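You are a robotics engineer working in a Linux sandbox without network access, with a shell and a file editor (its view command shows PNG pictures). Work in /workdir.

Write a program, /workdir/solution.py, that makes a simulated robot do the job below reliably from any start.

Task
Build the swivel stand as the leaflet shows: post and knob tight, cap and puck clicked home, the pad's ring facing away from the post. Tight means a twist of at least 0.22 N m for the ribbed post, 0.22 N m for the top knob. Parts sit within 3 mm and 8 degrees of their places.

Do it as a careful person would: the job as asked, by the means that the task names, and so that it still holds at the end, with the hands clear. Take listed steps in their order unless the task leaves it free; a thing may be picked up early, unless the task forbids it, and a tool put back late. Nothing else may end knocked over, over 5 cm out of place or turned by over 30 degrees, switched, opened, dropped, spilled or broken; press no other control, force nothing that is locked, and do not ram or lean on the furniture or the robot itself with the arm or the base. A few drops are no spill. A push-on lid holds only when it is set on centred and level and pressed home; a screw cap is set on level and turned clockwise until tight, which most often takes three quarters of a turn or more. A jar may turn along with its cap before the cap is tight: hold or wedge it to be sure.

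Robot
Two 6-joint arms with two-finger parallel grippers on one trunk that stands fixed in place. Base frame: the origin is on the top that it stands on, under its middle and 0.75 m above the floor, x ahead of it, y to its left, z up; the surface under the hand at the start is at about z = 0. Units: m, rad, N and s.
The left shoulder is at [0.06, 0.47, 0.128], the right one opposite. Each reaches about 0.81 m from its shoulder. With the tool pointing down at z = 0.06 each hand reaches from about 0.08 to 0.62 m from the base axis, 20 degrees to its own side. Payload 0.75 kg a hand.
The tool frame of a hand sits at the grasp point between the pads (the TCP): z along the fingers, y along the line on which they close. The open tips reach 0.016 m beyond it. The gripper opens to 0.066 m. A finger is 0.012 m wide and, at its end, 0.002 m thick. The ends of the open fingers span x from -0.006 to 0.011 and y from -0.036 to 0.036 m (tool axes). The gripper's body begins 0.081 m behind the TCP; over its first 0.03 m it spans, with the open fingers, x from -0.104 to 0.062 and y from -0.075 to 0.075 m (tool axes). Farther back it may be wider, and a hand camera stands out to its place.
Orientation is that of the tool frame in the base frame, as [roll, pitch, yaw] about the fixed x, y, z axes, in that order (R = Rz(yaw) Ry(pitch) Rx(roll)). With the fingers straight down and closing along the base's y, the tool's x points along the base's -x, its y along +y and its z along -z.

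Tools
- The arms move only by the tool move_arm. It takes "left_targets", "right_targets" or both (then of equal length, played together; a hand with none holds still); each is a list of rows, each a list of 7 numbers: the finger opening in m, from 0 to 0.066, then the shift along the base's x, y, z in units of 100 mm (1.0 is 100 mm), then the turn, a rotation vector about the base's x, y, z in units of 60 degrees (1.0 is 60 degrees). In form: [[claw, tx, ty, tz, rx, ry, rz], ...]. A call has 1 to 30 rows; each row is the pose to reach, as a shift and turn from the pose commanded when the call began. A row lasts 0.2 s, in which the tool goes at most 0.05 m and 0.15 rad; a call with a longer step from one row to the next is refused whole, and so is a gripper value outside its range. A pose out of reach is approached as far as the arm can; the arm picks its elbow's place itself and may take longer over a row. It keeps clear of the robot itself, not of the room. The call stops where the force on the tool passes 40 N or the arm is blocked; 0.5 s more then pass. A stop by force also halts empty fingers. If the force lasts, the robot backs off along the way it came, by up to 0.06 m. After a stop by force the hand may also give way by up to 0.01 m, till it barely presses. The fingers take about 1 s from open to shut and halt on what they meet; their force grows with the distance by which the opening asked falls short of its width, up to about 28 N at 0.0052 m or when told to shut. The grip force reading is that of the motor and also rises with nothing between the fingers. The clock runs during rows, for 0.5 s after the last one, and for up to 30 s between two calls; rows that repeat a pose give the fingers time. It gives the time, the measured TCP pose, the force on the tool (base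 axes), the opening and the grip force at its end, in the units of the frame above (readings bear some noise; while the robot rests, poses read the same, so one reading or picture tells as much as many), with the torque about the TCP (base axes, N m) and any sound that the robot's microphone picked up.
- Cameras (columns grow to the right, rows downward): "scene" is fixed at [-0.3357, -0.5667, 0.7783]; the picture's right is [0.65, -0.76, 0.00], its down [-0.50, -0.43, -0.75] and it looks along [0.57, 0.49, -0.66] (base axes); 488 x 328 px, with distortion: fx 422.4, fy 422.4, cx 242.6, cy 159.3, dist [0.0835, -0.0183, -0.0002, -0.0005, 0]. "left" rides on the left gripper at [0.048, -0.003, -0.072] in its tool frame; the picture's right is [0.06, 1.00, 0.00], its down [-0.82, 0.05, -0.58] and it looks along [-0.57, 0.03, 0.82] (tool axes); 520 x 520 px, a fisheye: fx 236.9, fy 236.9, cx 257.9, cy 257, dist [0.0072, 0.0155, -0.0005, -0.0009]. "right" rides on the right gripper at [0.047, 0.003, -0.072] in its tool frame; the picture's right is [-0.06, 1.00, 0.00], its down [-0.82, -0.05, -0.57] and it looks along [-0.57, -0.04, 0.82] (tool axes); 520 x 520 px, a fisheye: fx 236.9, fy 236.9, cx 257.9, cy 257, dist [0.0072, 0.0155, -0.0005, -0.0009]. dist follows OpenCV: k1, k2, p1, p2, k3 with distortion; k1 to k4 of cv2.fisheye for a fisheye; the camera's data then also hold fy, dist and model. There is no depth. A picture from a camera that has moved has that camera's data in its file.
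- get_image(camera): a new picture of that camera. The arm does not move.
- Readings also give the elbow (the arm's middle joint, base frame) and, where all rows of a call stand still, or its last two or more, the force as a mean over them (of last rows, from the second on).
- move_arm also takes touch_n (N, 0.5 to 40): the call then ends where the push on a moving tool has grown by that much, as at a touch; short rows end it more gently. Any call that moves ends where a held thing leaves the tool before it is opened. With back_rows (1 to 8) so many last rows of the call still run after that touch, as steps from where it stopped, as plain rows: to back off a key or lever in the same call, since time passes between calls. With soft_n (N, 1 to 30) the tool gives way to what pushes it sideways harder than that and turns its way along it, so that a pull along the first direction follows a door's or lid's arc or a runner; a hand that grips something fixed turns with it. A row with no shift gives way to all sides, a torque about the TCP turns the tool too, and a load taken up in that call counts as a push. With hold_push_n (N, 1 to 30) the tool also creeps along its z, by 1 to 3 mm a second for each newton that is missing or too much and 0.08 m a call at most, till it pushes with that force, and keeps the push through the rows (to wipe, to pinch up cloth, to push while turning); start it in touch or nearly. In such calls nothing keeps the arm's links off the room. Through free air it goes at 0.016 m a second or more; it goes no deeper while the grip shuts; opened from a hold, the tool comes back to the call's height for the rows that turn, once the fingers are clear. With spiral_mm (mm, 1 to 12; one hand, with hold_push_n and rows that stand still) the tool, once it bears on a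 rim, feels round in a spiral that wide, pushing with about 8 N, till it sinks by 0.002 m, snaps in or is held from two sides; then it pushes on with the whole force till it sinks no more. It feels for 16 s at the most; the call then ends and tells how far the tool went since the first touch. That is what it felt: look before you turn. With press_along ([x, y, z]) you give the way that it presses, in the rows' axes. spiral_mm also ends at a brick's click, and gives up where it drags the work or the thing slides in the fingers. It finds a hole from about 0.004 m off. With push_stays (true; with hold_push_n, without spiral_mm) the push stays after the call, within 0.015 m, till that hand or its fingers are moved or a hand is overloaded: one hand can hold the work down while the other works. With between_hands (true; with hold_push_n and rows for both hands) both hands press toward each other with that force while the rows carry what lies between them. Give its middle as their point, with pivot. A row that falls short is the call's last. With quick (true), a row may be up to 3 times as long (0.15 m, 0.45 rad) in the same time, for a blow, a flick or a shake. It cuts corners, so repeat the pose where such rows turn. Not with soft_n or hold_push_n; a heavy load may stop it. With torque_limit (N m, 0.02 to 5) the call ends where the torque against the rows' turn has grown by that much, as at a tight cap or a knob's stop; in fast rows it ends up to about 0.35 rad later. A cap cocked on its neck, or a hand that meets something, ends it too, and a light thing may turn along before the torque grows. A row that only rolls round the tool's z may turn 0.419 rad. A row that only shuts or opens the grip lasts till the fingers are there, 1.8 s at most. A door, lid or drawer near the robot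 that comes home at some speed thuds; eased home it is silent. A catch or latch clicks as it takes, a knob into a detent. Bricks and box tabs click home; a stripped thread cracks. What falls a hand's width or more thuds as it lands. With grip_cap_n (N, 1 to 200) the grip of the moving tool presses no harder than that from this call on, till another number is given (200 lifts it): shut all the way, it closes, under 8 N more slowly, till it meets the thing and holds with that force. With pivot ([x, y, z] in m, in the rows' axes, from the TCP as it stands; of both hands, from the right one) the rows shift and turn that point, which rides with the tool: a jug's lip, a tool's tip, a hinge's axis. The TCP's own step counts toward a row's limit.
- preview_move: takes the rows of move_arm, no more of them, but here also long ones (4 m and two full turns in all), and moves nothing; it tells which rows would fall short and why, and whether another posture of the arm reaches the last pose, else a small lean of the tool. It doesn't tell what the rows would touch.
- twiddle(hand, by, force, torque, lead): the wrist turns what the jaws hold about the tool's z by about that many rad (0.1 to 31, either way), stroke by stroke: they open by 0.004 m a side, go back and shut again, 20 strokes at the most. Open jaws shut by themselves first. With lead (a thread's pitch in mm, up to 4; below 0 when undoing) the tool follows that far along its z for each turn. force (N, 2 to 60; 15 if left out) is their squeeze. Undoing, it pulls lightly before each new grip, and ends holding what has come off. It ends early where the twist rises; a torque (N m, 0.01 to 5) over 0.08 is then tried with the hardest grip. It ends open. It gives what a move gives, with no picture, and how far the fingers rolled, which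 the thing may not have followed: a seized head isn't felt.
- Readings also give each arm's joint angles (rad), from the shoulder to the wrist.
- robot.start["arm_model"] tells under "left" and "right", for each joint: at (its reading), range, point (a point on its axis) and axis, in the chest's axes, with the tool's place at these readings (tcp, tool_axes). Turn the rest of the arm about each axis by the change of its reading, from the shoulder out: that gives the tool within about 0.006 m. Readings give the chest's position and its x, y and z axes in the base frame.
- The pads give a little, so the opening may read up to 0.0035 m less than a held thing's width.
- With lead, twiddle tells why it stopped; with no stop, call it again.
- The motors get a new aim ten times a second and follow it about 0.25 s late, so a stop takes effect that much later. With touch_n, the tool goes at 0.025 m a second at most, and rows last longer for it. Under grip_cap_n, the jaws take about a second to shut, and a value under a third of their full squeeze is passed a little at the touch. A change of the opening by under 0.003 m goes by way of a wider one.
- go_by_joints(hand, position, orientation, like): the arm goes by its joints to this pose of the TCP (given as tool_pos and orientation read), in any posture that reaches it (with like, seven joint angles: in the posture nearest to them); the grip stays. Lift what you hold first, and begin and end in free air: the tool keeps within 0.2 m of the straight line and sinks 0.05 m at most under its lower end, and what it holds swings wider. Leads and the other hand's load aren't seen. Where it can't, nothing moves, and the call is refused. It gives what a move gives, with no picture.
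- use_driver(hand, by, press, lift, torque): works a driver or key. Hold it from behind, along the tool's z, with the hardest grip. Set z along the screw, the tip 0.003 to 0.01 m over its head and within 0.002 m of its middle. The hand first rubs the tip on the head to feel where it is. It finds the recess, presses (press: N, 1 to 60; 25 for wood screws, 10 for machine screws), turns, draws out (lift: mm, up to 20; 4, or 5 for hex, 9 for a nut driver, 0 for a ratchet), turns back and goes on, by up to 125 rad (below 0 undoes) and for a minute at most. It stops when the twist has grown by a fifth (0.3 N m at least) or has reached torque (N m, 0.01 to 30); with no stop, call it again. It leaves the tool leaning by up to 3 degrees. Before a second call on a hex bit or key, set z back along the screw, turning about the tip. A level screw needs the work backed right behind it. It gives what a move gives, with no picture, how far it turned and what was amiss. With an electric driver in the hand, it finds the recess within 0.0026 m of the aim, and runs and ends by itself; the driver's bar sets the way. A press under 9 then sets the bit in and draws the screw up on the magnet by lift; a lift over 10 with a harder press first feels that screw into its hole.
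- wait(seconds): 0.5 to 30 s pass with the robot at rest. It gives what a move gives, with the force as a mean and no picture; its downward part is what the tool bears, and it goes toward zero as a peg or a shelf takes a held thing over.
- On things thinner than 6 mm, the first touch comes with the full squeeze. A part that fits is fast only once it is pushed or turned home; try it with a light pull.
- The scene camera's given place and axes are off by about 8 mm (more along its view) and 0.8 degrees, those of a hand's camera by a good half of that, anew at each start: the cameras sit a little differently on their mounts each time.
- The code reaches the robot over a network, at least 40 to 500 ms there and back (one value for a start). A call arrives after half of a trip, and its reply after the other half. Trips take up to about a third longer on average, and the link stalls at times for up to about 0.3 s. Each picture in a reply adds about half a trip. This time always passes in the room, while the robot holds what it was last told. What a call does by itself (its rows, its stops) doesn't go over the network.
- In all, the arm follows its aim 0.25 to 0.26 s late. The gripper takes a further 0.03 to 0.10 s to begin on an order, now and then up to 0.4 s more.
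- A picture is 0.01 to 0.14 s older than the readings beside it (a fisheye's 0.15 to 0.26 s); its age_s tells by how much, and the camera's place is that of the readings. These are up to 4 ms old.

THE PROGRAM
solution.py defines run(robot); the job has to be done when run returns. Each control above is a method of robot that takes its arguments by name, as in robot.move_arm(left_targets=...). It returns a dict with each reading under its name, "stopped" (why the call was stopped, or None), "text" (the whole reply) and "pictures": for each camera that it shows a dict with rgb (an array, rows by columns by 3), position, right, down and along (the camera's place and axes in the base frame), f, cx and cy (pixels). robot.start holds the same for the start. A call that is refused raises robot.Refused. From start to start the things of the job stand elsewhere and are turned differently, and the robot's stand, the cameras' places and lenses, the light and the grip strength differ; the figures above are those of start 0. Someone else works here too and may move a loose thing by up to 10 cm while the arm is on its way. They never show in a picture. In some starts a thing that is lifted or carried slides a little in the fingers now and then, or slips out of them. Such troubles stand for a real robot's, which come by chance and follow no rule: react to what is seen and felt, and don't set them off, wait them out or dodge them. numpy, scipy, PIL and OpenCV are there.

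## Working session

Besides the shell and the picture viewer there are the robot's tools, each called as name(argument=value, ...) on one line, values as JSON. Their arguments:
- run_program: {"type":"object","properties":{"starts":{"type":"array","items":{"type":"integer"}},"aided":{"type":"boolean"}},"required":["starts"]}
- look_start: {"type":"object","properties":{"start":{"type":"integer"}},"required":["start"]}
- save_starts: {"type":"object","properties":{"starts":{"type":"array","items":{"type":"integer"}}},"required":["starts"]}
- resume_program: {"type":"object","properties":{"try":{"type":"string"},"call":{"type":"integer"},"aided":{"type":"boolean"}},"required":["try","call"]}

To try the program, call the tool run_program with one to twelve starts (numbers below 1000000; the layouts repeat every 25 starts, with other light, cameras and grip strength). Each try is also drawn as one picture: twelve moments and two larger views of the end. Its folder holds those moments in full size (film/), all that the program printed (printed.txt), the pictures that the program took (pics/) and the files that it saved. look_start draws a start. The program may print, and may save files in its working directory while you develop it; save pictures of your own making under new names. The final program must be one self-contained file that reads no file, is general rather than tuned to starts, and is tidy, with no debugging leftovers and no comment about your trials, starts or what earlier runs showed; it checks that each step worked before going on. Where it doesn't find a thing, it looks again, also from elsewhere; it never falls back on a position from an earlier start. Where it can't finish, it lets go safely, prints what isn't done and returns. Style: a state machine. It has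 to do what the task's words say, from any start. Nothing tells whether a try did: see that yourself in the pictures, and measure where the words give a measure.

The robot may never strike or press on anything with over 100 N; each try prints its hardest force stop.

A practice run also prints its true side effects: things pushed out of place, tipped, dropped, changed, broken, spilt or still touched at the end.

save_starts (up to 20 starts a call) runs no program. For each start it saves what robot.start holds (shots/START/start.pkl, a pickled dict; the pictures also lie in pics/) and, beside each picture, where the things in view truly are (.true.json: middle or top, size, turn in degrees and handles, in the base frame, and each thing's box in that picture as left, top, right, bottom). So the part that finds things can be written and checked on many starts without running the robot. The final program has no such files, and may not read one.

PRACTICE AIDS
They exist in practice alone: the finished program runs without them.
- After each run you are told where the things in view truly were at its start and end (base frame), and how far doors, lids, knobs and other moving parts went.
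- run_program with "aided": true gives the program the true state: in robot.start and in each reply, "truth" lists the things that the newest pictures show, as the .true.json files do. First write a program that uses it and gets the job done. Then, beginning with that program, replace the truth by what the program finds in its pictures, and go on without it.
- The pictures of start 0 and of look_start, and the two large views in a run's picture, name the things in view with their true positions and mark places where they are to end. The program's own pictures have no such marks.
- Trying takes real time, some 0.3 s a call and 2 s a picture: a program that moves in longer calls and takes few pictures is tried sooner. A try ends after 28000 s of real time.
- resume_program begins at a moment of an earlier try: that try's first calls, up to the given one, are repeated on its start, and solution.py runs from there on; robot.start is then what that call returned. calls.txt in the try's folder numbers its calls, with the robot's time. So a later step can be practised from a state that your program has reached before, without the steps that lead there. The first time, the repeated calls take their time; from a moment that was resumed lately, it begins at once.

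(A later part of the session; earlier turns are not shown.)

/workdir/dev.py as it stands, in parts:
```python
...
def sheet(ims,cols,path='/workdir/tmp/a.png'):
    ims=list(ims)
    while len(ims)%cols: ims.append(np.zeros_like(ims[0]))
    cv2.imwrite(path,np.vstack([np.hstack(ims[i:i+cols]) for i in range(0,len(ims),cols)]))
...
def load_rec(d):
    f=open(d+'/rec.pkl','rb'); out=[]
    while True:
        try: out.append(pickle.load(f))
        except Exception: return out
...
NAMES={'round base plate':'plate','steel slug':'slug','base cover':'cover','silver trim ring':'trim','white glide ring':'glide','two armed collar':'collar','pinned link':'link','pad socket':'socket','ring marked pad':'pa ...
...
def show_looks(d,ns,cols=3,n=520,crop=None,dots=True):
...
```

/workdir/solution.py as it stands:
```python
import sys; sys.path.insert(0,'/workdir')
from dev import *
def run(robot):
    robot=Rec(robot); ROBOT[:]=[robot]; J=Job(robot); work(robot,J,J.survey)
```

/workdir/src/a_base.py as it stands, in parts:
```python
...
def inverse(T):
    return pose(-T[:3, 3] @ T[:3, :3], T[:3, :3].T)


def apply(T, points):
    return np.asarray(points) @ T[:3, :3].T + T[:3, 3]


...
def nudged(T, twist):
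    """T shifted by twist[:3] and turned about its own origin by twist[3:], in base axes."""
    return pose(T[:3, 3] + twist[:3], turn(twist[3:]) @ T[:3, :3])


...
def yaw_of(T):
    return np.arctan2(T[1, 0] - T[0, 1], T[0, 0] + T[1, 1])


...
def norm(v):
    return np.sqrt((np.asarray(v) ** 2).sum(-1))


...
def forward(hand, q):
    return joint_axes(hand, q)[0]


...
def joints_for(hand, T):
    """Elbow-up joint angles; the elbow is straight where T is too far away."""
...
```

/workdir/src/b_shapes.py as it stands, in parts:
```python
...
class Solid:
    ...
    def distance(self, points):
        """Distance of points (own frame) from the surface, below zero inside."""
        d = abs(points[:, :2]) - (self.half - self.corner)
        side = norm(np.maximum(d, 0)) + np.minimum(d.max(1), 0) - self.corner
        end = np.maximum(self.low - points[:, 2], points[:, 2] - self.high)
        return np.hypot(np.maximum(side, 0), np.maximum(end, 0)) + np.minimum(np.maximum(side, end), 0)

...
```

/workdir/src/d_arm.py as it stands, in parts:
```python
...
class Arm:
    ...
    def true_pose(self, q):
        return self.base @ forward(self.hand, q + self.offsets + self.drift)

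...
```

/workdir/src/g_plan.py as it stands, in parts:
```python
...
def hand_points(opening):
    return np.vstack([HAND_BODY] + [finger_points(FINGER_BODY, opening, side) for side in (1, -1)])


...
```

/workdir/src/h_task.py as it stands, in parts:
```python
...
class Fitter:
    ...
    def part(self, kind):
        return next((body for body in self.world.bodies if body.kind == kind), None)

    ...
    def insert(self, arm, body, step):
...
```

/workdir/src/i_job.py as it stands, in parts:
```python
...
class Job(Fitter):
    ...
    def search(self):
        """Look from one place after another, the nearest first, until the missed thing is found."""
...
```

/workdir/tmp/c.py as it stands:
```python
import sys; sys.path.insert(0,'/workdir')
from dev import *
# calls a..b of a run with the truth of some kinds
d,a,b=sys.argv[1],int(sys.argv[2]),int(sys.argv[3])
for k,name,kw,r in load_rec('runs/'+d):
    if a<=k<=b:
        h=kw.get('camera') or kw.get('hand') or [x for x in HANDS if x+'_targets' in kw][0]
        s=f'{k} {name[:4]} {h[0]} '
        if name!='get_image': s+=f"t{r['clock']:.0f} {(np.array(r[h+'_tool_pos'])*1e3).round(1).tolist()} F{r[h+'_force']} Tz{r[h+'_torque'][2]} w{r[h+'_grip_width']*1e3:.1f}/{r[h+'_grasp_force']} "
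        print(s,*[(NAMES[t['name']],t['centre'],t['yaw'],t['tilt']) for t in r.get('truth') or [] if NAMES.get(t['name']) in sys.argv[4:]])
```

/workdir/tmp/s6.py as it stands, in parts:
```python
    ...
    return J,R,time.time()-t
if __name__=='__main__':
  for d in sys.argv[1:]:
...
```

View /workdir/tmp/a.png

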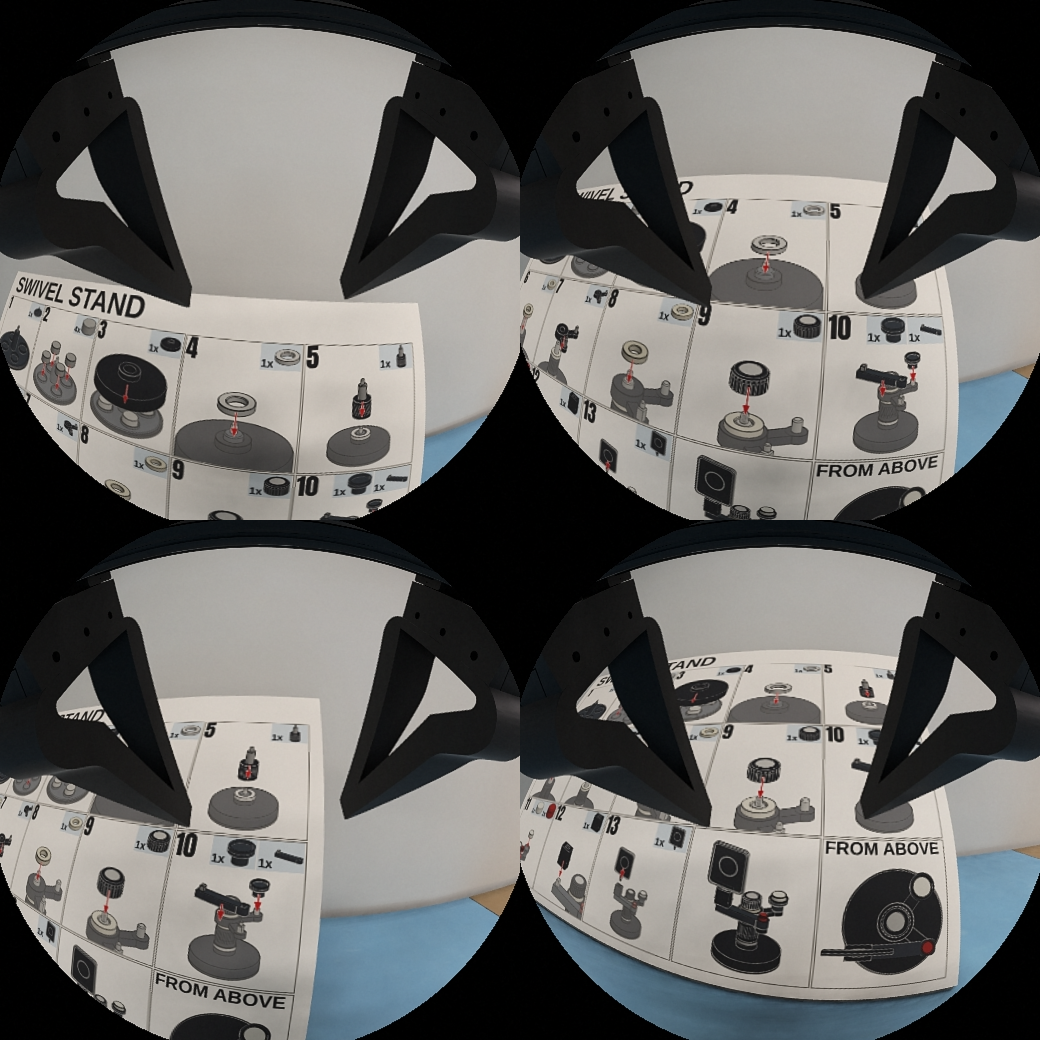

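```bash
cd /workdir && export OPENBLAS_NUM_THREADS=1; for s in 0 2 3 4 7 13; do echo "== $s"; awk '/pick puck/{f=1} f' runs/021_start$s/notes.txt | awk '/pick cap/{exit} 1' | grep -E "pick puck|peck.*entry 4.0|press" | cut -c1-130 | head -7; done; cat > tmp/x.py <<'E'
import sys; sys.path.insert(0,'/workdir')
from dev import *
rows=[]
for s,ns in ((6,[663,696,727]),(7,[690,705,728]),(13,[635,650,669])):
    show_looks(f'runs/021_start{s}',ns,3,400,(260,230,80),True); rows.append(cv2.imread('tmp/a.png'))
cv2.imwrite('tmp/a.png',np.vstack(rows))
E
python3 tmp/x.py
```

```text
== 0
[621] pick puck right lean 10.0 width 0.026 off [ 0.97 -0.41  0.57  6.34  3.23  1.27]
[631]    peck [-0.41  0.17 13.58] [-0.08  0.79  0.81] entry 4.0 F [0.3, 0.1, 2.1]
[633]    press 12 150.201 [3.0, 7.3, 13.4] (None, None, None, None)
== 2
[344] pick puck right lean 0.0 width 0.026 off [ 0.98  1.1  -1.   -0.73 -0.27  3.99]
[703] pick puck right lean 0.0 width 0.026 off [ 0.64  0.28  1.89  1.86 -2.47  1.16]
[715]    peck [-0.25 -0.39 11.34] [ 0.12  0.08 -0.2 ] entry 4.0 F [-2.7, -4.9, 1.5]
[717]    press 12 149.6 [4.1, 6.7, 14.1] (None, None, None, None)
== 3
[685] pick puck right lean 0.0 width 0.027 off [ 0.86  0.4  -0.29 -0.38  0.01  4.41]
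[695]    peck [-0.43 -0.34 18.7 ] [0.79 0.92 2.67] entry 4.0 F [0.9, 1.0, 5.1]
[701]    peck [ 0.06 -0.18 10.44] [0.21 0.19 1.15] entry 4.0 F [-2.3, -5.1, 3.0]
[703]    press 12 147.141 [0.6, 2.4, 12.2] (None, None, None, None)
== 4
[1044] pick puck right lean 10.0 width 0.026 off [-0.56  0.96  0.82 -2.75 -1.15  1.01]
[1054]    peck [-0.04  0.2   7.99] [-0.51  0.89  2.11] entry 4.0 F [-2.7, -4.7, 2.0]
[1056]    press 12 149.307 [-1.6, 0.1, 10.3] (None, None, None, None)
== 7
[679] pick puck right lean 0.0 width 0.026 off [ 0.03 -1.07 -0.29  1.3   3.61 -1.55]
[688]    peck [ 0.3  -0.22  7.57] [0.23 0.51 4.28] entry 4.0 F [-2.6, -3.4, 5.8]
[693]    peck [0.21 0.17 9.13] [0.88 1.47 3.62] entry 4.0 F [2.3, 2.7, 8.0]
[701]    peck [ 0.13 -0.37 20.82] [-0.27 -0.48  3.41] entry 4.0 F [-3.5, -6.0, 4.4]
[705]    peck [-0.32 -0.18  8.54] [-0.13  0.01  3.91] entry 4.0 F [-3.3, -7.5, 0.9]
[708]    peck [ 0.31 -0.24  6.39] [0.54 0.83 3.79] entry 4.0 F [-4.9, -10.5, 2.3]
[714]    peck [-0.07 -0.13 10.04] [-0.54 -0.08  3.43] entry 4.0 F [-1.2, -3.3, 5.4]
== 13
[604] pick puck right lean 10.0 width 0.026 off [ 0.54 -0.83  1.09  0.48 -1.73  1.4 ]
[614]    peck [-0.4  -0.13  9.94] [-0.02  0.25  5.38] entry 4.0 F [-1.3, -3.1, 5.2]
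[621]    peck [0.25 0.25 8.1 ] [ 0.12 -0.01  4.98] entry 4.0 F [-2.2, -6.1, 3.3]
[627]    peck [ 0.02 -0.66 12.11] [-0.05  1.21  5.47] entry 4.0 F [-0.4, -0.7, 4.2]
[638]    peck [ 0.88 -0.19  9.18] [-0.03  0.88  5.35] entry 4.0 F [-1.3, -4.0, 3.9]
[646]    peck [ 0.02  0.22 10.45] [0.02 1.39 5.52] entry 4.0 F [-1.4, -5.9, 4.4]
[653]    peck [-0.48  0.17  8.19] [-0.21  0.91  5.28] entry 4.0 F [-3.2, -8.2, 4.4]
```

View /workdir/tmp/a.png

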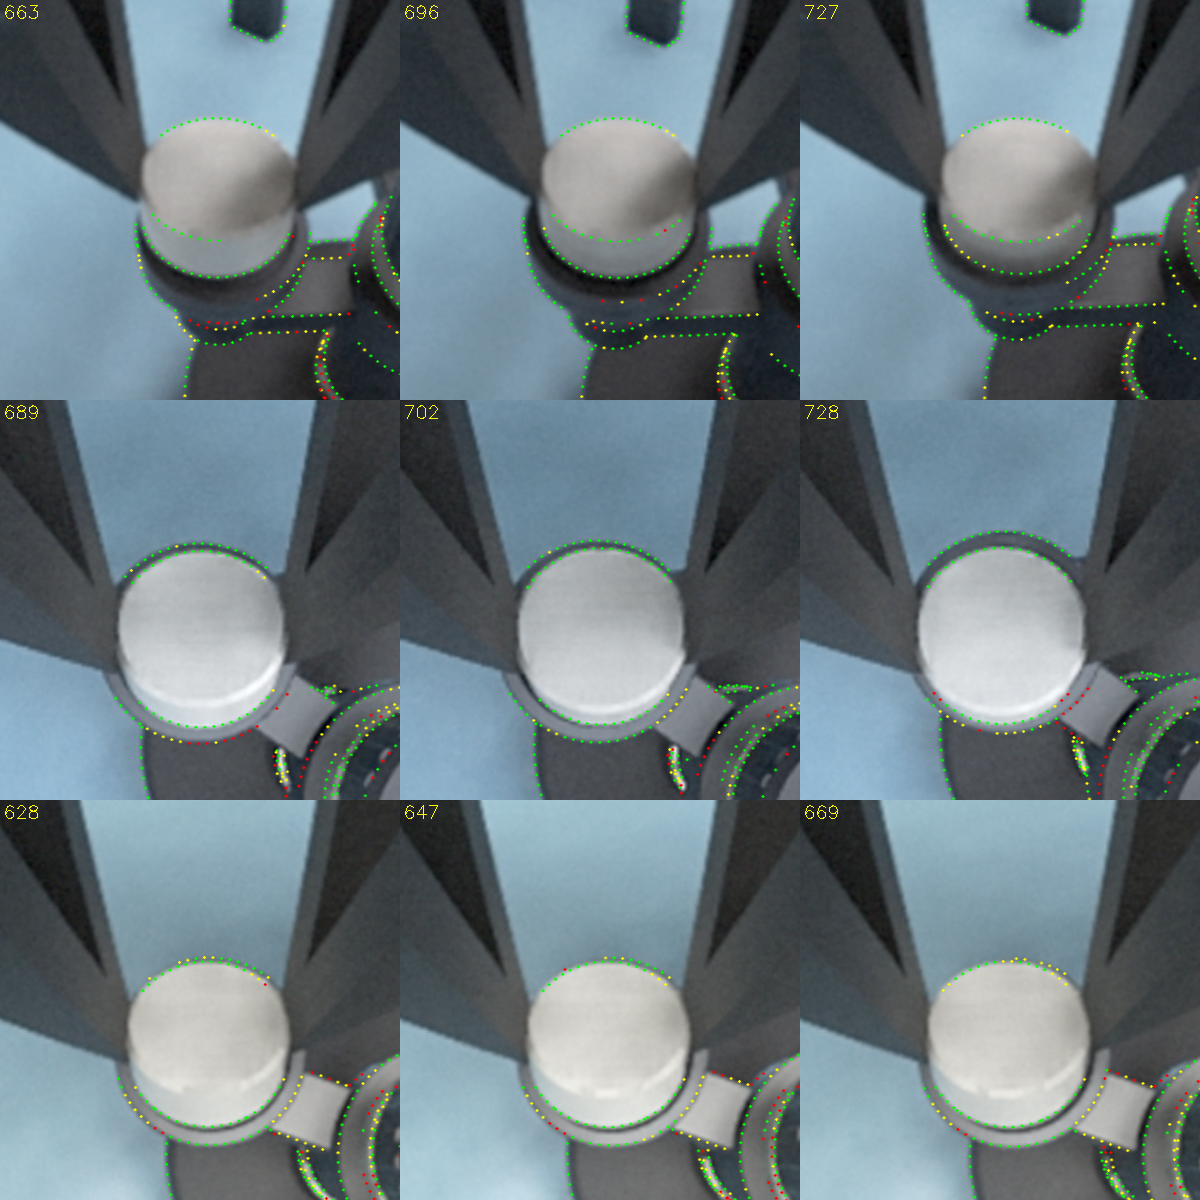

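```bash
cd /workdir && export OPENBLAS_NUM_THREADS=1; grep -l spiral runs/*/calls.txt; for f in $(grep -l spiral runs/*/calls.txt); do d=$(dirname $f); echo $d; grep spiral $f | cut -c1-220 | head -3; grep -a -i -h -E "spiral|felt|sank|first touch" $d/printed.txt $d/notes.txt 2>/dev/null | cut -c1-260 | head -8; done
```

```text
(no output)
```

```bash
cd /workdir && export OPENBLAS_NUM_THREADS=1; cat > tmp/n.sh <<'E'
#!/bin/bash
# notes of a run between two calls
awk -F'[][]' -v a=$2 -v b=$3 '$2>=a && $2<=b' /workdir/runs/$1/notes.txt | grep -a -v -E "CHECKPOINT|refit (leaflet|holder)|  roll " | sed 's/  */ /g; s/\[ /[/g; s/ \]/]/g' | cut -c1-${4:-150}
E
chmod +x tmp/n.sh; tmp/n.sh 021_start1 570 660; echo; tmp/n.sh 021_start1 805 822; echo; tmp/n.sh 021_start3 570 612
```

```text
[574] twist [0.43, 0.42, 0.21] 158.0
[578] twist [0.34, 0.26, 0.25] 130.0
[582] twist [0.17, 0.16, 0.14] 115.0
[583] stroke -1.32 [6.76 -1.88 -2.79] ([0.257, -0.032, 0.131], [0.121, 0.141], -151.0, 0)
[586] search [('plate', 0.0)]
[592] TEXT stopped in row 5 (right hand): the force on the tool passed its limit at 42 N (the readings are from after the stop); the commanded pose is
[592] SETBACK the right arm stopped in row 5 (right hand): the force on the tool passed its limit at 42 N (the readings are from after the stop); the 
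[595] search [('plate', 0.0)]
[598] search [('plate', 0.58)]
[608] pick plate right lean 0.0 width 0.037 off [0.54 0.78 0.88 0.68 1.59 -1.35]
[610] in hand 0.772 [-1.85 -0.66 1. 5.46 -12.09 0.31]
[617] set down 0.777 est-true [6.1 -4. 0.] tilt 0.0/0
[624] pick knob right lean 0.0 width 0.037 off [1.33 -0.07 3.27 4.29 6.67 1.43]
[629] twist [0.44, 0.34, 0.46] 137.0
[632] TEXT stopped in row 1 (right hand): the held thing left the tool; the commanded pose is now the measured one
[632] SETBACK the right arm stopped in row 1 (right hand): the held thing left the tool; the commanded pose is now the measured one
[636] refit plate 0.124 0.597 [5.15 -11.73 0. -0. -0. 95.78]
[639] refit collar 0.153 0.627 [-0.12 0.15 -0.08 -1.57 -4.52 -1112.09]
[643] pick knob right lean 0.0 width 0.036 off [-1.02 -0.49 -1.27 0.64 -4.7 3.99]
[648] twist [0.23, 0.51, 0.35] 95.0
[652] twist [0.26, 0.17, 0.18] 55.0
[655] TEXT stopped in row 4 (right hand): the held thing left the tool; the commanded pose is now the measured one
[655] SETBACK the right arm stopped in row 4 (right hand): the held thing left the tool; the commanded pose is now the measured one
[659] search [('plate', 0.87)]

[807] twist [0.32, 0.37, 0.32] 157.0
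[813] twist [0.61, 0.63, 0.55] 131.0
[814] stroke -46.653 [-57.27 20.31 -40.4] ([0.351, 0.057, 0.139], [0.125, 0.153], -137.0, 9)
[818] search [('plate', 0.0)]
[818] seen 0.0 [0. 0. 0. 0. 0. 0.] ([0.351, 0.078, 0.131], [0.121, 0.141], -133.0, 0)
[818] SETBACK the knob does not sit right
[821] search [('plate', 0.71), ('knob', 0.0)]

[570] look right 0.611 0.779 [-3.12 -1.1 20.43] est-true [-2.6 0.2 -0.6] tilt 5.2/1
[574] refit cradle 0.546 0.694 [-1.29 0.06 -0.44 -0.26 -105.84 -0.07]
[574] look right 0.638 0.804 [0.43 -0.21 20.18] est-true [-1.1 1.3 1.2] tilt 5.0/5
[585] peck [-0.59 0.13 18.95] [-0.26 -0.24 14.33] entry 13.0 F [-3.5, -8.0, 4.9]
[586] refit cradle 0.193 0.558 [-7.32 0.03 -4.42 0.1 -352.45 0.06]
[586] look right 0.539 0.723 [-9.01 -1.52 17.56] est-true [-4.9 -0.7 7.5] tilt 21.3/15
[587] TEXT stopped in row 5 (right hand): the force on the tool passed its limit at 55 N (the readings are from after the stop); the commanded pose is
[587] SETBACK the right arm stopped in row 5 (right hand): the force on the tool passed its limit at 55 N (the readings are from after the stop); the 
[594] refit link 0.494 0.812 [-0.81 -1.32 0. 0. 0. -12.44]
[594] look right 0.043 0.742 [-4.25 -0.94 24.22] est-true [-5.5 1.9 -5.8] tilt 0.8/70
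[599] look right 0.064 0.744 [0.77 -0.66 25.94] est-true [-4.4 3.5 -6.1] tilt 1.5/71
[601] peck [0.24 -0.39 26.31] [-0.29 -1. 6.67] entry 13.0 F [-5.1, -7.6, -0.7]
[602] look right 0.045 0.716 [-0.15 -1.26 6.81] est-true [-5.4 3.1 -6.2] tilt 1.2/71
[603] down [0.22 2.13 -2.32] F [7.5, 9.5, 0.3]
[605] TEXT heard: thud
[607] seen 0.087 [-0. 0. 0. 0. 0. 0.01] ([0.472, 0.048, 0.013], [0.0, 0.026], 138.0, 0)
[607] SETBACK the cradle does not sit right
[609] search [('cradle', 0.72)]
[611] refit collar 0.276 0.702 [-0.04 -0.03 0.06 18.15 2.36 1373.19]
[611] refit link 0.607 1.0 [6.24 0.87 0. 0. 0. 52.39]
[611] search [('cradle', 0.0)]
[611] SETBACK the cradle is not where it was
```

```bash
cd /workdir && export OPENBLAS_NUM_THREADS=1; grep -l spiral runs/*/solution.py *.py; cat > tmp/pk.py <<'E'
import sys,re,glob
for d in sorted(sum((glob.glob(f'/workdir/runs/{p}*') for p in sys.argv[1:]),[]),key=lambda d:(d.split('_')[0],int(d.split('start')[1]))):
    out=[]; last=None
    for l in open(d+'/notes.txt',errors='ignore'):
        m=re.search(r'pick (\w+) (\w)\w+ lean (\d+)',l)
        if m: out.append(f' {m[1]}:{m[2]}{m[3] if m[3]!="0" else ""}'); last=None
        m=re.search(r'peck.*entry (\S+)',l)
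        if m:
            if m[1]==last: out[-1]=f'/{int(out[-1][1:])+1}'
            else: out.append('/1'); last=m[1]
        if ' feel ' in l: out.append('~'); last=None
        if 'SETBACK' in l: out.append('!'+l[1:l.index(']')]); last=None
    print(d.split('/')[-1],''.join(out))
E
python3 tmp/pk.py 021; tmp/n.sh 021_start4 238 278 | grep -v "look" | head -12;  tmp/n.sh 021_start4 238 278 | grep "look" | head -5; tmp/n.sh 021_start4 860 912 | head -14; tmp/n.sh 021_start7 590 650 | head -16; tmp/n.sh 021_start4 1107 1127
```

```text
021_start0  glide:r socket:r plate:l slug:l/1 slug:l/4 slug:l/1 slug:l/1 cover:l/2/1 trim:r/1/1 post:l/1 glide:r/1/1 collar:r/1/1 glide:r/1/1 knob:r/1 cradle:r/1 link:r/1/1 puck:r10/1 cap:r10/1 socket:r/1!683 cap:r!697!707 socket:r/1!731/1!742/1 cap:r pad:r/1
021_start1  puck:l!55 plate:l slug:l/3 slug:l/2 slug:l/1 slug:l/1 cover:l!189 cover:l/1/1 trim:l/1/1 post:l/1 glide:r/1/1 collar:r!379 collar:r!391 collar:r/1/1 glide:r/1/1 knob:r/1!592 plate:r knob:r!632 knob:r!655 plate:r knob:r!818
021_start2  glide:r plate:r slug:l/1 slug:l/1 slug:l/1 slug:l/2 cover:l20/1/1 trim:r/1/1 post:l/1 glide:r/1/1 puck:r socket:r glide:r socket:r socket:r socket:r socket:r collar:r30/1/1 glide:r/1/1 knob:r/1 cradle:r10/1 link:r/1/2 puck:r/1 cap:r/1 socket:r/1 pad:r/1!800 cap:r
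021_start3 !39 plate:r slug:l/2 slug:l/1 slug:l/1 slug:l/8!181/1 cover:l/1/1 trim:l10/1/1 post:l/1 glide:l/1/1 collar:r!363 collar:r/1/1 glide:l/1/2 knob:r/1 cradle:r/1!587/1!607!611 cradle:l10/1!650 link:r/1/1 puck:r/2 cap:r/2 socket:r/1 cap:r pad:r/1
021_start4  slug:l plate:l slug:l!77/1 plate:r slug:l/1 slug:l/1 slug:l/4 cover:l20/1/8!276/1/8!348/1/8!436 plate:r cover:l/1/1 trim:l/1/1 post:l/2 glide:r/1/1 collar:r/1/1 glide:r/1/1 knob:r20 knob:r/1 cradle:r/8!910/8!967/6 link:r/1/1 puck:r10/1 cap:r/1 socket:r!1090/1 pad:r!1115 pad:r/1
021_start6  slug:l cap:r plate:l slug:r/4 slug:l/2 slug:r/4 slug:l10/1 cover:l/1/1 trim:l/1/1 post:l/1 glide:r/1/1 collar:r20/1/1 glide:r/1/1 knob:r/1 cradle:r/1 link:r!617 link:r/1/1 puck:l10/8!718/1 cap:r/1 socket:r/1 cap:r pad:r!796
021_start7  socket:r plate:l slug:l/1 slug:r/1 slug:l/1 slug:l10/6 cover:l/1/1 trim:l/1/1 post:l/1 glide:r20/1/1 collar:r20 collar:r/1/2 glide:l/1/1 knob:r/1 cradle:r/1 link:r20 link:r/1/8!648/2/1 puck:r/8!728/8!774/8!822 puck:r!846!852!855!856!859!862!864!866!868!870!872!874!874
021_start13  plate:l slug:r/1 slug:r/1 slug:l/3 slug:l/2 cover:l/1/1 trim:l20/1/1 post:l10 post:l/1 glide:r/1/2 collar:r/1/1 glide:r/1/3 knob:r/1 cradle:r/1 link:r link:r/1/1 puck:r10/8!669/8!723/8!774 puck:r10/8!841/8!891/8!938 puck:r10!956!963!968!973!986!990!996!1019!1023!1023
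[244] peck [-0.06 -1.96 33.64] [-0.55 -2.34 32.38] entry 24.0 F [2.8, -4.2, 16.9]
[245] refit cover 0.417 0.996 [-1.35 -0.74 -1.6 25.46 -62.17 10.63]
[254] peck [-0.06 -1.4 33.25] [-0.11 -1.69 32.95] entry 24.0 F [2.3, -4.8, 18.7]
[260] peck [2.1 -2.28 39.23] [2.04 -2.12 33.96] entry 24.0 F [-2.5, 7.1, 12.3]
[266] peck [1.37 -1.87 34.16] [1.29 -1.79 34.13] entry 24.0 F [-3.4, 6.5, 15.4]
[271] peck [1.2 -2.02 33.98] [0.82 -1.97 33.75] entry 24.0 F [0.7, 2.5, 18.0]
[275] peck [0.71 -1.94 33.82] [0.53 -2.11 33.72] entry 24.0 F [3.4, -3.3, 19.0]
[276] SETBACK the cover does not go on
[245] look left 0.978 nan [1.61 -2.56 33.23] est-true [5. -2. 5.2] tilt 4.3/5
[255] look left 0.939 nan [1.4 -1.29 33.11] est-true [5.7 -1.7 6.1] tilt 4.3/5
[261] look left 0.973 nan [2.24 -2.01 34.] est-true [4.6 -2.4 -0.] tilt 1.0/1
[267] look left 0.979 nan [1.81 -1.53 34.12] est-true [4.1 -2. 1.1] tilt 1.1/1
[272] look left 0.975 nan [1.31 -2.02 33.82] est-true [4.5 -2.5 1.8] tilt 1.7/2
[864] peck [0.27 -0.09 21.06] [0.31 0.9 13.75] entry 13.0 F [0.8, 2.1, 3.3]
[865] look right 0.588 0.777 [-0.02 1.04 13.66] est-true [4.2 -1.7 3.1] tilt 1.3/6
[871] peck [0.39 -0.43 19.44] [-0.18 0.4 13.34] entry 13.0 F [-2.3, -4.2, 3.2]
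[872] refit cradle 0.563 0.736 [-3.16 -0.03 0.95 2.87 -112.83 0.74]
[872] look right 0.772 0.748 [-3.06 1.2 11.97] est-true [1.1 -1.6 2.4] tilt 6.3/7
[881] peck [-0.13 -0.3 16.75] [0.03 -0.01 13.98] entry 13.0 F [-4.6, -9.1, 1.0]
[882] look right 0.681 0.817 [-0.06 -0.16 14.04] est-true [2.1 -1.8 4.5] tilt 0.7/13
[888] peck [-0.42 0.44 21.74] [-0.24 1.24 14.02] entry 13.0 F [-3.9, -6.9, 2.5]
[889] look right 0.68 0.807 [-0.13 1.31 14.06] est-true [2. -1.3 4.5] tilt 0.8/13
[895] peck [0. 0.5 21.79] [1.06 2.28 14.13] entry 13.0 F [-2.4, -3.8, 2.4]
[896] look right 0.699 0.831 [0.5 2.5 14.11] est-true [2.9 -1.3 4.6] tilt 1.0/13
[901] peck [-0.12 0.55 17.57] [0.35 0.61 14.12] entry 13.0 F [-0.9, -1.7, 4.7]
[902] look right 0.655 0.83 [0.58 0.56 14.19] est-true [2.8 -1.2 4.6] tilt 0.5/13
[906] peck [0.3 0.16 21.49] [-0.06 -0.06 13.95] entry 13.0 F [-1.7, -2.7, 4.8]
[594] pick link right lean 0.0 width 0.02 off [-1.07 -0.93 0.44 1.43 -6.56 2.01]
[596] in hand 0.784 [-1.12 -0.12 -0.46 5.32 9.4 10.46]
[598] look right 0.496 0.718 [0.9 -2.69 34.71] est-true [2.4 -4.6 2.3] tilt 1.5/2
[601] peck [-0.03 -0.76 30.73] [0.11 -0.62 19.55] entry 24.0 F [-1.7, -4.6, -0.5]
[602] look right 0.598 0.701 [0.06 -0.67 20.06] est-true [3. -3.7 3.5] tilt 1.4/2
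[604] refit link 0.489 0.661 [-5.78 0.03 0.57 -2.05 26.9 6.93]
[604] look right 0.676 0.687 [-5.47 3.7 19.65] est-true [-1.6 -0.7 2.1] tilt 1.7/1
[612] peck [0.38 0.41 20.67] [0.04 0.54 14.63] entry 15.0 F [-3.2, -4.1, 6.5]
[613] look right 0.63 0.518 [-0.77 1.2 14.56] est-true [-2.4 -1.3 3.] tilt 1.1/2
[617] peck [0.01 -0.07 19.88] [-0.41 0.28 14.34] entry 15.0 F [-4.6, -4.2, 4.3]
[618] look right 0.603 0.576 [-1.25 0.62 14.29] est-true [-2.6 -1. 2.8] tilt 0.9/3
[623] peck [0.17 -0.15 20.42] [0.38 0.78 15.] entry 15.0 F [-3.1, -0.3, 5.6]
[624] look right 0.595 0.564 [-0.34 1.24 15.02] est-true [-2.3 -1.5 2.5] tilt 1.0/3
[628] peck [0.03 0.31 18.94] [-0.59 0.86 14.31] entry 15.0 F [-4.9, -4.7, 4.2]
[629] look right 0.613 0.593 [-1.33 1.01 14.23] est-true [-2.6 -1.9 2.8] tilt 0.7/3
[633] peck [0.04 0.16 21.35] [0.23 1.37 14.22] entry 15.0 F [-1.8, -1.0, 5.7]
[1107] seen 0.463 [-0.07 -0.04 0.18 5.18 -1.28 -3.45] ([0.191, -0.031, 0.138], [0.119, 0.156], 155.0, 1)
[1115] pick pad right lean 0.0 width 0.003 off [2.1 15.55 18.73 -54.34 15.37 -2.55]
[1115] SETBACK the fingers missed the pad
[1127] pick pad right lean 0.0 width 0.007 off [0.14 2.23 1.15 -15.02 2.77 1.44]
```

```bash
cd /workdir && export OPENBLAS_NUM_THREADS=1; tmp/n.sh 021_start4 222 244; python3 tmp/c.py 021_start4 1108 1117 pad | cut -c1-170;  python3 tmp/c.py 021_start6 795 799 pad | cut -c1-170; python3 tmp/c.py 021_start2 796 805 pad socket| cut -c1-220; cat > tmp/x.py <<'E'
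import sys; sys.path.insert(0,'/workdir')
from dev import *
def multi(spec,n=400,dots=True):
    ims=[]
    for d,k,crop in spec:
        show_looks('runs/'+d,[k],1,n,crop,dots); ims.append(cv2.imread('tmp/a.png'))
    sheet(ims,min(len(ims),1200//n))
if __name__=='__main__':
    multi([(s.split(':')[0].replace('/','_start'),int(s.split(':')[1]),(260,230,int((s+':100').split(':')[2]))) for s in sys.argv[1:] if ':' in s],300 if 'small' in sys.argv else 400,'raw' not in sys.argv)
E
cp tmp/x.py tmp/see.py; python3 tmp/see.py 021/4:267:200 021/4:865:80 021/4:896:80 021/7:602:100 021/7:604:100 021/2:800:160
```

```text
[222] peck [0.83 -0.86 59.04] [-0.5 0.6 50.56] entry 55.0 F [1.6, -2.3, 2.4]
[223] look left 1.0 nan [-0.49 0.38 50.59] est-true [4.8 -2. -0.4] tilt 0.5/0
[226] look left 0.991 nan [0.53 -2.02 33.84] est-true [4.8 -2.4 0.8] tilt 1.4/2
[228] peck [0.77 -1.84 33.77] [-0.53 -1.46 31.61] entry 24.0 F [-1.7, 5.9, 11.7]
[229] refit cover 0.387 0.993 [-1.58 -1.54 -1.96 45.37 -64.37 16.47]
[229] look left 0.993 nan [1.86 -2.6 33.02] est-true [6.1 -2. 6.] tilt 5.4/6
[234] peck [1.62 -3.02 46.48] [1.75 -3.17 33.52] entry 24.0 F [-3.5, 9.5, 11.7]
[235] look left 0.998 nan [1.98 -3.01 33.67] est-true [4.3 -2.5 1.7] tilt 1.6/2
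[244] peck [-0.06 -1.96 33.64] [-0.55 -2.34 32.38] entry 24.0 F [2.8, -4.2, 16.9]
1108 move r t2000 [403.8, -392.6, 161.3] F[-1.0, -0.7, -1.9] Tz-0.07 w27.8/0.1  ('pad', [0.411, -0.394, 0.069], -91.0, 7)
1109 get_ r  ('pad', [0.411, -0.394, 0.069], -91.0, 7)
1110 move r t2003 [409.4, -391.6, 143.7] F[1.0, -0.9, 12.6] Tz-0.01 w27.5/0.0  ('pad', [0.413, -0.393, 0.069], -90.0, 9)
1111 move r t2005 [408.3, -391.6, 143.8] F[1.6, 0.6, 13.7] Tz0.03 w27.8/0.1  ('pad', [0.412, -0.393, 0.069], -90.0, 8)
1112 move r t2007 [407.6, -391.4, 143.8] F[0.3, -0.7, 13.6] Tz-0.05 w28.1/0.1  ('pad', [0.412, -0.393, 0.069], -90.0, 8)
1113 move r t2008 [406.1, -391.7, 144.1] F[-0.1, -0.2, 12.6] Tz-0.01 w28.4/0.9  ('pad', [0.411, -0.393, 0.069], -90.0, 7)
1114 move r t2010 [410.4, -391.3, 143.7] F[-8.8, -3.2, 28.7] Tz-0.07 w27.8/0.1  ('pad', [0.413, -0.393, 0.068], -90.0, 9)
1115 move r t2013 [413.8, -391.1, 145.1] F[-2.1, -2.0, 31.4] Tz-0.03 w2.6/24.5  ('pad', [0.41, -0.393, 0.068], -90.0, 6)
1116 move r t2015 [413.4, -390.8, 145.8] F[0.2, -0.3, 6.4] Tz-0.02 w0.0/19.8  ('pad', [0.411, -0.393, 0.069], -90.0, 6)
1117 move r t2016 [413.3, -390.7, 146.1] F[0.7, 0.0, 8.8] Tz0.03 w11.9/0.0  ('pad', [0.408, -0.393, 0.069], -90.0, 3)
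795 move r t1530 [405.0, -338.9, 128.2] F[-2.2, 0.0, 1.5] Tz-0.06 w7.0/26.8  ('pad', [0.406, -0.343, 0.069], -90.0, 0)
796 move r t1532 [404.8, -338.8, 162.4] F[-0.6, 0.4, -1.6] Tz0.01 w0.0/21.2  ('pad', [0.405, -0.343, 0.069], -90.0, 0)
797 move r t1534 [404.8, -338.8, 162.5] F[0.0, -0.1, -0.8] Tz-0.02 w0.0/20.9  ('pad', [0.405, -0.343, 0.069], -90.0, 0)
798 move r t1535 [404.8, -338.8, 162.5] F[-0.4, -0.6, -0.2] Tz0.03 w12.0/0.0  ('pad', [0.405, -0.343, 0.069], -90.0, 0)
799 get_ r  ('pad', [0.405, -0.343, 0.069], -90.0, 0)
796 move r t1383 [183.6, -37.3, 254.6] F[1.5, 8.6, 2.3] Tz-0.07 w7.0/33.3  ('socket', [0.187, -0.047, 0.137], 157.0, 4) ('pad', [0.185, -0.046, 0.199], 156.0, 2)
797 move r t1384 [183.8, -37.1, 254.3] F[1.1, 3.5, 0.4] Tz0.03 w7.0/33.3  ('socket', [0.187, -0.047, 0.137], 157.0, 5) ('pad', [0.185, -0.046, 0.199], 156.0, 2)
798 move r t1385 [183.9, -36.7, 254.6] F[2.0, 4.0, 1.1] Tz0.05 w18.9/0.0  ('socket', [0.186, -0.049, 0.135], 158.0, 3) ('pad', [0.183, -0.049, 0.194], 157.0, 3)
799 move r t1388 [182.7, -33.2, 285.1] F[1.3, 8.4, 3.8] Tz0.07 w18.9/0.1  ('socket', [0.186, -0.049, 0.135], 158.0, 3) ('pad', [0.183, -0.049, 0.194], 157.0, 3)
800 get_ r  ('socket', [0.186, -0.049, 0.135], 158.0, 3) ('pad', [0.183, -0.049, 0.194], 157.0, 3)
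801 move l t1392 [154.9, 69.4, 190.8] F[0.7, -1.1, -0.5] Tz0.01 w65.8/0.1  ('socket', [0.186, -0.049, 0.135], 158.0, 3) ('pad', [0.183, -0.049, 0.194], 157.0, 3)
802 get_ l  ('socket', [0.186, -0.049, 0.135], 158.0, 3) ('pad', [0.183, -0.049, 0.194], 157.0, 3)
803 move l t1397 [340.0, 465.6, 242.6] F[-0.7, 0.0, -3.0] Tz-0.06 w65.8/0.0  ('socket', [0.186, -0.049, 0.135], 158.0, 3) ('pad', [0.183, -0.049, 0.194], 157.0, 3)
804 move r t1402 [202.5, -95.6, 212.2] F[-0.8, -2.8, -0.6] Tz-0.01 w65.5/0.1  ('socket', [0.159, -0.079, 0.014], 168.0, 104) ('pad', [0.142, -0.15, 0.004], 158.0, 90)
805 get_ r  ('socket', [0.159, -0.079, 0.014], 168.0, 104) ('pad', [0.142, -0.15, 0.004], 158.0, 90)
```

View /workdir/tmp/a.png

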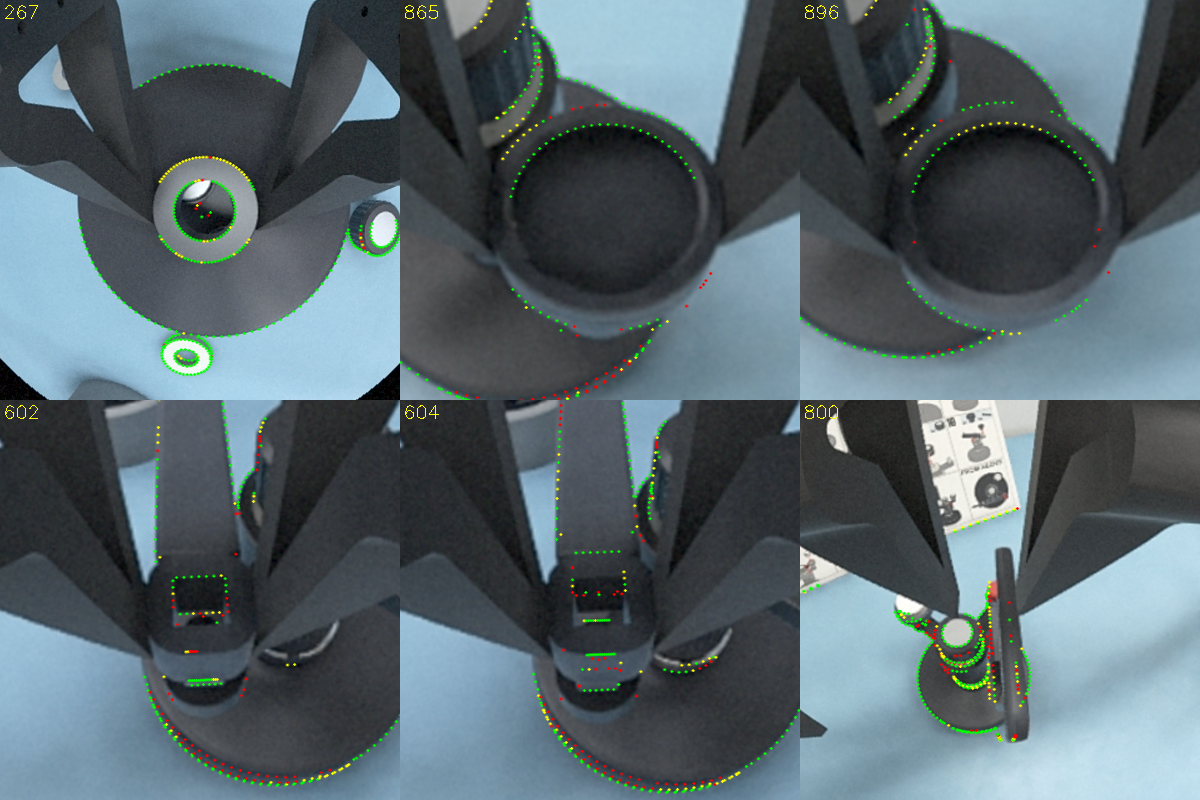

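```bash
cd /workdir && export OPENBLAS_NUM_THREADS=1; python3 - <<'E'
import sys; sys.path.insert(0,'/workdir')
from dev import *
for s in (1,3,6):
    L=load_rec(f'runs/021_start{s}')
    for i,(k,name,kw,r) in enumerate(L):
        if 'left the tool' in str(r.get('stopped')):
            h=[x for x in HANDS if x+'_targets' in kw][0]; p=[x for x in L[:i] if x[1]!='get_image'][-1][3]
            print(s,k,len(kw[h+'_targets']),r['stopped'][:18],p[h+'_tool_pos'],r[h+'_tool_pos'],r.get('heard'))
L=load_rec('runs/021_start4'); last={}
for k,name,kw,r in L:
    for t in r.get('truth') or []:
        n=NAMES.get(t['name'])
        if n in('pad','plate'):
            if n in last and (norm(np.array(t['centre'])-last[n][1])>.004): print(k,last[n],n,t['centre'],t['tilt'])
            last[n]=k,t['centre']
    if k>1110: break
E
tail -3 runs/021_start1/calls.txt | cut -c1-200; python3 tmp/see.py 021/3:781:110 021/2:778:110 021/4:1137:110 021/3:743:90 021/2:754:90 021/6:629:120 raw
```

```text
1 189 7 stopped in row 7 ( [0.3134, 0.4232, 0.0434] [0.3138, 0.4236, 0.0685] None
1 379 8 stopped in row 8 ( [0.3246, -0.1811, 0.0249] [0.3254, -0.1805, 0.0695] None
1 391 30 stopped in row 8 ( [0.3312, -0.1849, 0.0667] [0.3238, -0.1711, 0.1666] None
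1 632 1 stopped in row 1 ( [0.2568, -0.0226, 0.1451] [0.2582, -0.0216, 0.1469] None
1 655 4 stopped in row 4 ( [0.2683, -0.0391, 0.1403] [0.2662, -0.0363, 0.1425] None
3 363 8 stopped in row 8 ( [0.2916, -0.15, 0.0212] [0.2923, -0.1493, 0.0643] None
6 617 26 stopped in row 9 ( [0.2553, -0.3119, 0.0583] [0.2482, -0.2876, 0.0767] None
6 796 8 stopped in row 8 ( [0.405, -0.3389, 0.1282] [0.4048, -0.3388, 0.1624] None
59 (58, [0.308, 0.009, 0.03]) plate [0.307, 0.011, 0.068] 0
61 (60, [0.307, 0.011, 0.067]) plate [0.245, -0.014, 0.048] 1
63 (62, [0.245, -0.014, 0.048]) plate [0.246, -0.02, 0.03] 0
68 (67, [0.246, -0.021, 0.03]) plate [0.3, -0.033, 0.03] 0
102 (101, [0.302, -0.033, 0.03]) plate [0.302, -0.034, 0.073] 1
104 (103, [0.302, -0.034, 0.073]) plate [0.247, -0.017, 0.049] 0
106 (105, [0.247, -0.017, 0.049]) plate [0.246, -0.019, 0.03] 0
217 (216, [0.246, -0.02, 0.03]) plate [0.256, -0.041, 0.03] 0
454 (453, [0.256, -0.045, 0.03]) plate [0.254, -0.047, 0.069] 1
456 (455, [0.254, -0.047, 0.069]) plate [0.248, -0.017, 0.051] 0
458 (457, [0.248, -0.017, 0.051]) plate [0.245, -0.02, 0.03] 0
1039 (1038, [0.405, -0.393, 0.069]) pad [0.411, -0.394, 0.069] 7
860 1609.0 s move_arm
861 1609.2 s get_image
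862 1612.3 s move_arm
```

View /workdir/tmp/a.png

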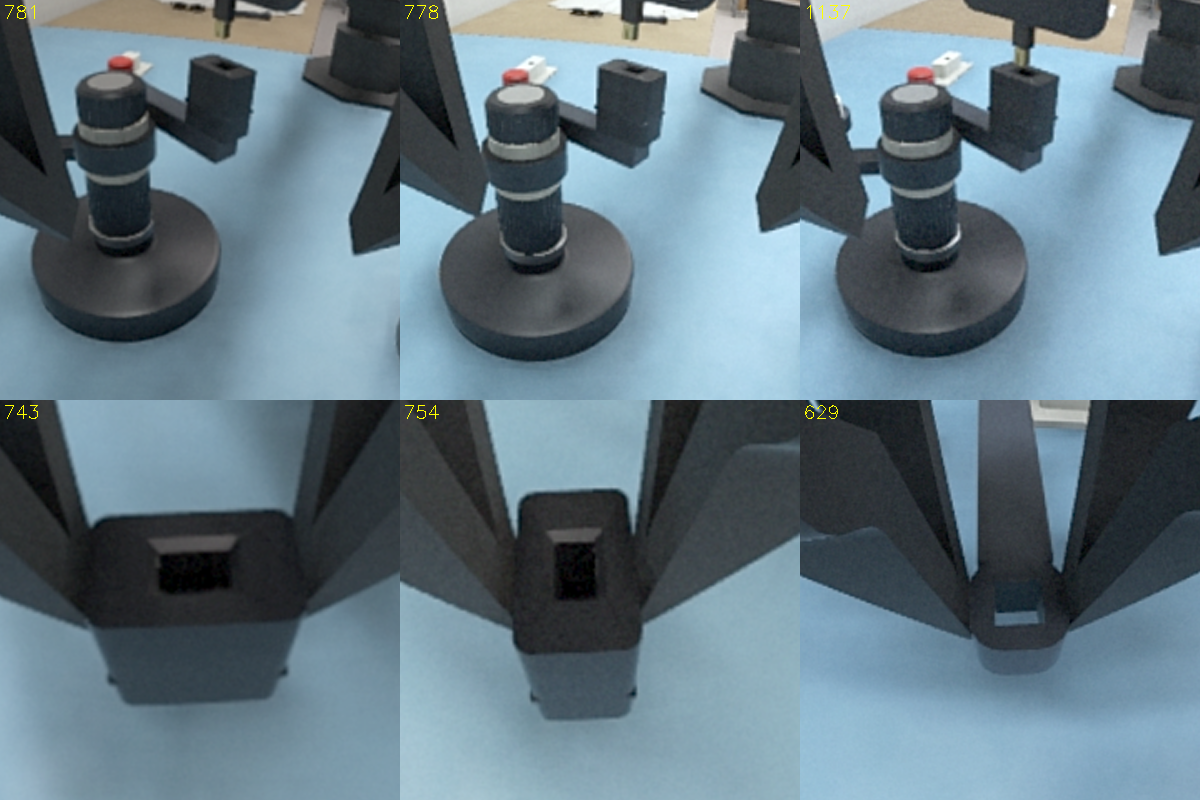

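```bash
cd /workdir && export OPENBLAS_NUM_THREADS=1; cp -r src tmp/src_021; python3 - <<'E'
import sys; sys.path.insert(0,'/workdir')
from dev import *
F=[]
for s in (0,1,2,3,4,6,7,13):
    L=load_rec(f'runs/021_start{s}'); big=[]
    for i,(k,name,kw,r) in enumerate(L):
        if name=='move_arm':
            h=[x for x in HANDS if x+'_targets' in kw][0]; w=np.array(kw[h+'_targets'])
            if len(w)>3 and np.allclose(w[-2],w[-3]) and not r['stopped']:
                F.append(r[h+'_force'])
                if r[h+'_force'][2]>7: big.append((k,r[h+'_force'][2]))
    print(s,big[:12])
F=np.array(F); print(len(F),np.percentile(F,[0.5,5,50,95,98],axis=0))
L=load_rec('runs/021_start7'); print(L[851][3]['text'][:400]); print([k for k in L[851][3]])
E
tmp/n.sh 021_start4 1030 1046; python3 tmp/c.py 021_start4 1037 1040 pad puck| cut -c1-200
```

```text
0 []
1 [(587, 7.9), (588, 12.1), (589, 19.1), (590, 19.3), (591, 26.6), (776, 8.4), (794, 8.8), (795, 13.5), (796, 13.7), (797, 21.2), (798, 23.7), (799, 21.0)]
2 []
3 [(575, 14.6)]
4 [(236, 10.1), (237, 10.7), (238, 10.1), (239, 10.5), (240, 14.4), (241, 13.5), (242, 14.1), (243, 11.9), (246, 11.8), (247, 13.4), (248, 14.0), (249, 10.5)]
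6 []
7 [(845, 25.1), (851, 29.4), (854, 20.6), (861, 10.0)]
13 [(962, 29.3)]
3020 [[-5.19 -9.49 -4.48]
 [-2.8  -6.4  -2.9 ]
 [ 0.3   0.2  -0.8 ]
 [ 3.5   6.8   2.5 ]
 [ 4.3   8.36 10.5 ]]
clock: 1380.9
left_tool_pos: [0.3226, 0.4774, 0.2435]
left_orientation: [3.068, 0.0, -3.091]
left_force: [0.2, -0.4, 0.0]
left_torque: [0.01, -0.01, -0.01]
left_grip_width: 0.0481
left_grasp_force: 0.0
left_joint angles: [0.028, -0.316, 0.0, 1.848, -0.072, 1.614, 0.075]
left_elbow: [0.0241, 0.4711, 0.4321]
right_tool_pos: [0.1503, -0.3108, 0.0166]
right_orientation: [-3.074, 0.028, -3.033]
right_f
['stopped', 'text', 'clock', 'left_tool_pos', 'left_orientation', 'left_force', 'left_torque', 'left_grip_width', 'left_grasp_force', 'left_joint angles', 'left_elbow', 'right_tool_pos', 'right_orientation', 'right_force', 'right_torque', 'right_grip_width', 'right_grasp_force', 'right_joint angles', 'right_elbow', 'right hand out of reach, approached as far as the arm can', "right joints allow a turn about the tool's z of", 'chest position', 'chest axes', 'stops so far', 'truth', 'pictures']
[1032] peck [0.62 -0.09 19.56] [-0.39 0.05 11.69] entry 15.0 F [-0.2, -1.2, 0.4]
[1033] look right 0.753 0.695 [-0.35 -0.14 11.56] est-true [3.4 -1.1 3.3] tilt 0.4/0
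[1034] down [-0.24 0.35 2.03] F [0.2, -0.4, 13.5]
[1038] seen 0.787 [0.53 -0.52 0.43 -3.33 9.31 1.46] ([0.231, -0.052, 0.118], [0.102, 0.134], -25.0, 3)
[1044] pick puck right lean 10.0 width 0.026 off [-0.56 0.96 0.82 -2.75 -1.15 1.01]
[1046] in hand 0.553 [-0.53 -0.11 0.87 -1.17 1.02 -0.25]
1037 move r t1866 [278.2, -81.1, 167.2] F[0.0, 0.5, 0.4] Tz-0.01 w32.2/0.0  ('pad', [0.405, -0.393, 0.069], -90.0, 0)
1038 get_ r  ('pad', [0.405, -0.393, 0.069], -90.0, 0)
1039 move r t1873 [351.0, -352.5, 44.9] F[-1.9, -2.6, -1.2] Tz0.0 w47.3/0.0  ('pad', [0.411, -0.394, 0.069], -91.0, 7)
1040 get_ r  ('pad', [0.411, -0.394, 0.069], -91.0, 7)
```

```bash
cd /workdir && export OPENBLAS_NUM_THREADS=1; python3 - <<'E'
import sys; sys.path.insert(0,'/workdir')
from dev import *
J=pickle.load(open('runs/021_start4/ck_1038.pkl','rb')); L=load_rec('runs/021_start4'); a=J.arms[1]
T0=forward('right',a.aim); pad=J.part('pad'); print(pad.T[:3,3],yaw_of(pad.T)/DEG, J.part('puck').T[:3,3])
P=hand_points(.047)
for w in np.array(L[1039][2]['right_targets']):
    q=joints_for('right',nudged(T0,np.r_[w[1:4]/10,w[4:]*60*DEG]))-a.bias; T=a.true_pose(q); X=apply(T,P); s=pad.solids[0]; d=s.distance(apply(inverse(pad.T@s.frame),X))
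    print((T[:3,3]*1e3).round(),round(d.min()*1e3,1),(P[d.argmin()]*1e3).round()) if d.min()<.05 else 0
E
python3 tmp/see.py 021/4:1040:260 021/4:1143:260 021/2:802:260 raw
```

```text
[ 0.41 -0.39  0.01] -90.0286909868397 [ 0.36 -0.35  0.  ]
[ 346. -318.  128.] 36.4 [ 13. -34.  -2.]
[ 350. -335.  126.] 23.6 [ 13. -34.  -2.]
[ 355. -352.  120.] 12.4 [ 15. -38. -10.]
[ 354. -352.   74.] 1.1 [ 20. -49. -32.]
[ 354. -352.   46.] 1.4 [ 20. -49. -32.]
[ 353. -352.   37.] 1.4 [ 23. -55. -46.]
[ 353. -352.   37.] 1.4 [ 23. -55. -46.]
[ 353. -352.   37.] 1.4 [ 23. -55. -46.]
[ 356. -349.   42.] 2.8 [ 66. -34. -76.]
```

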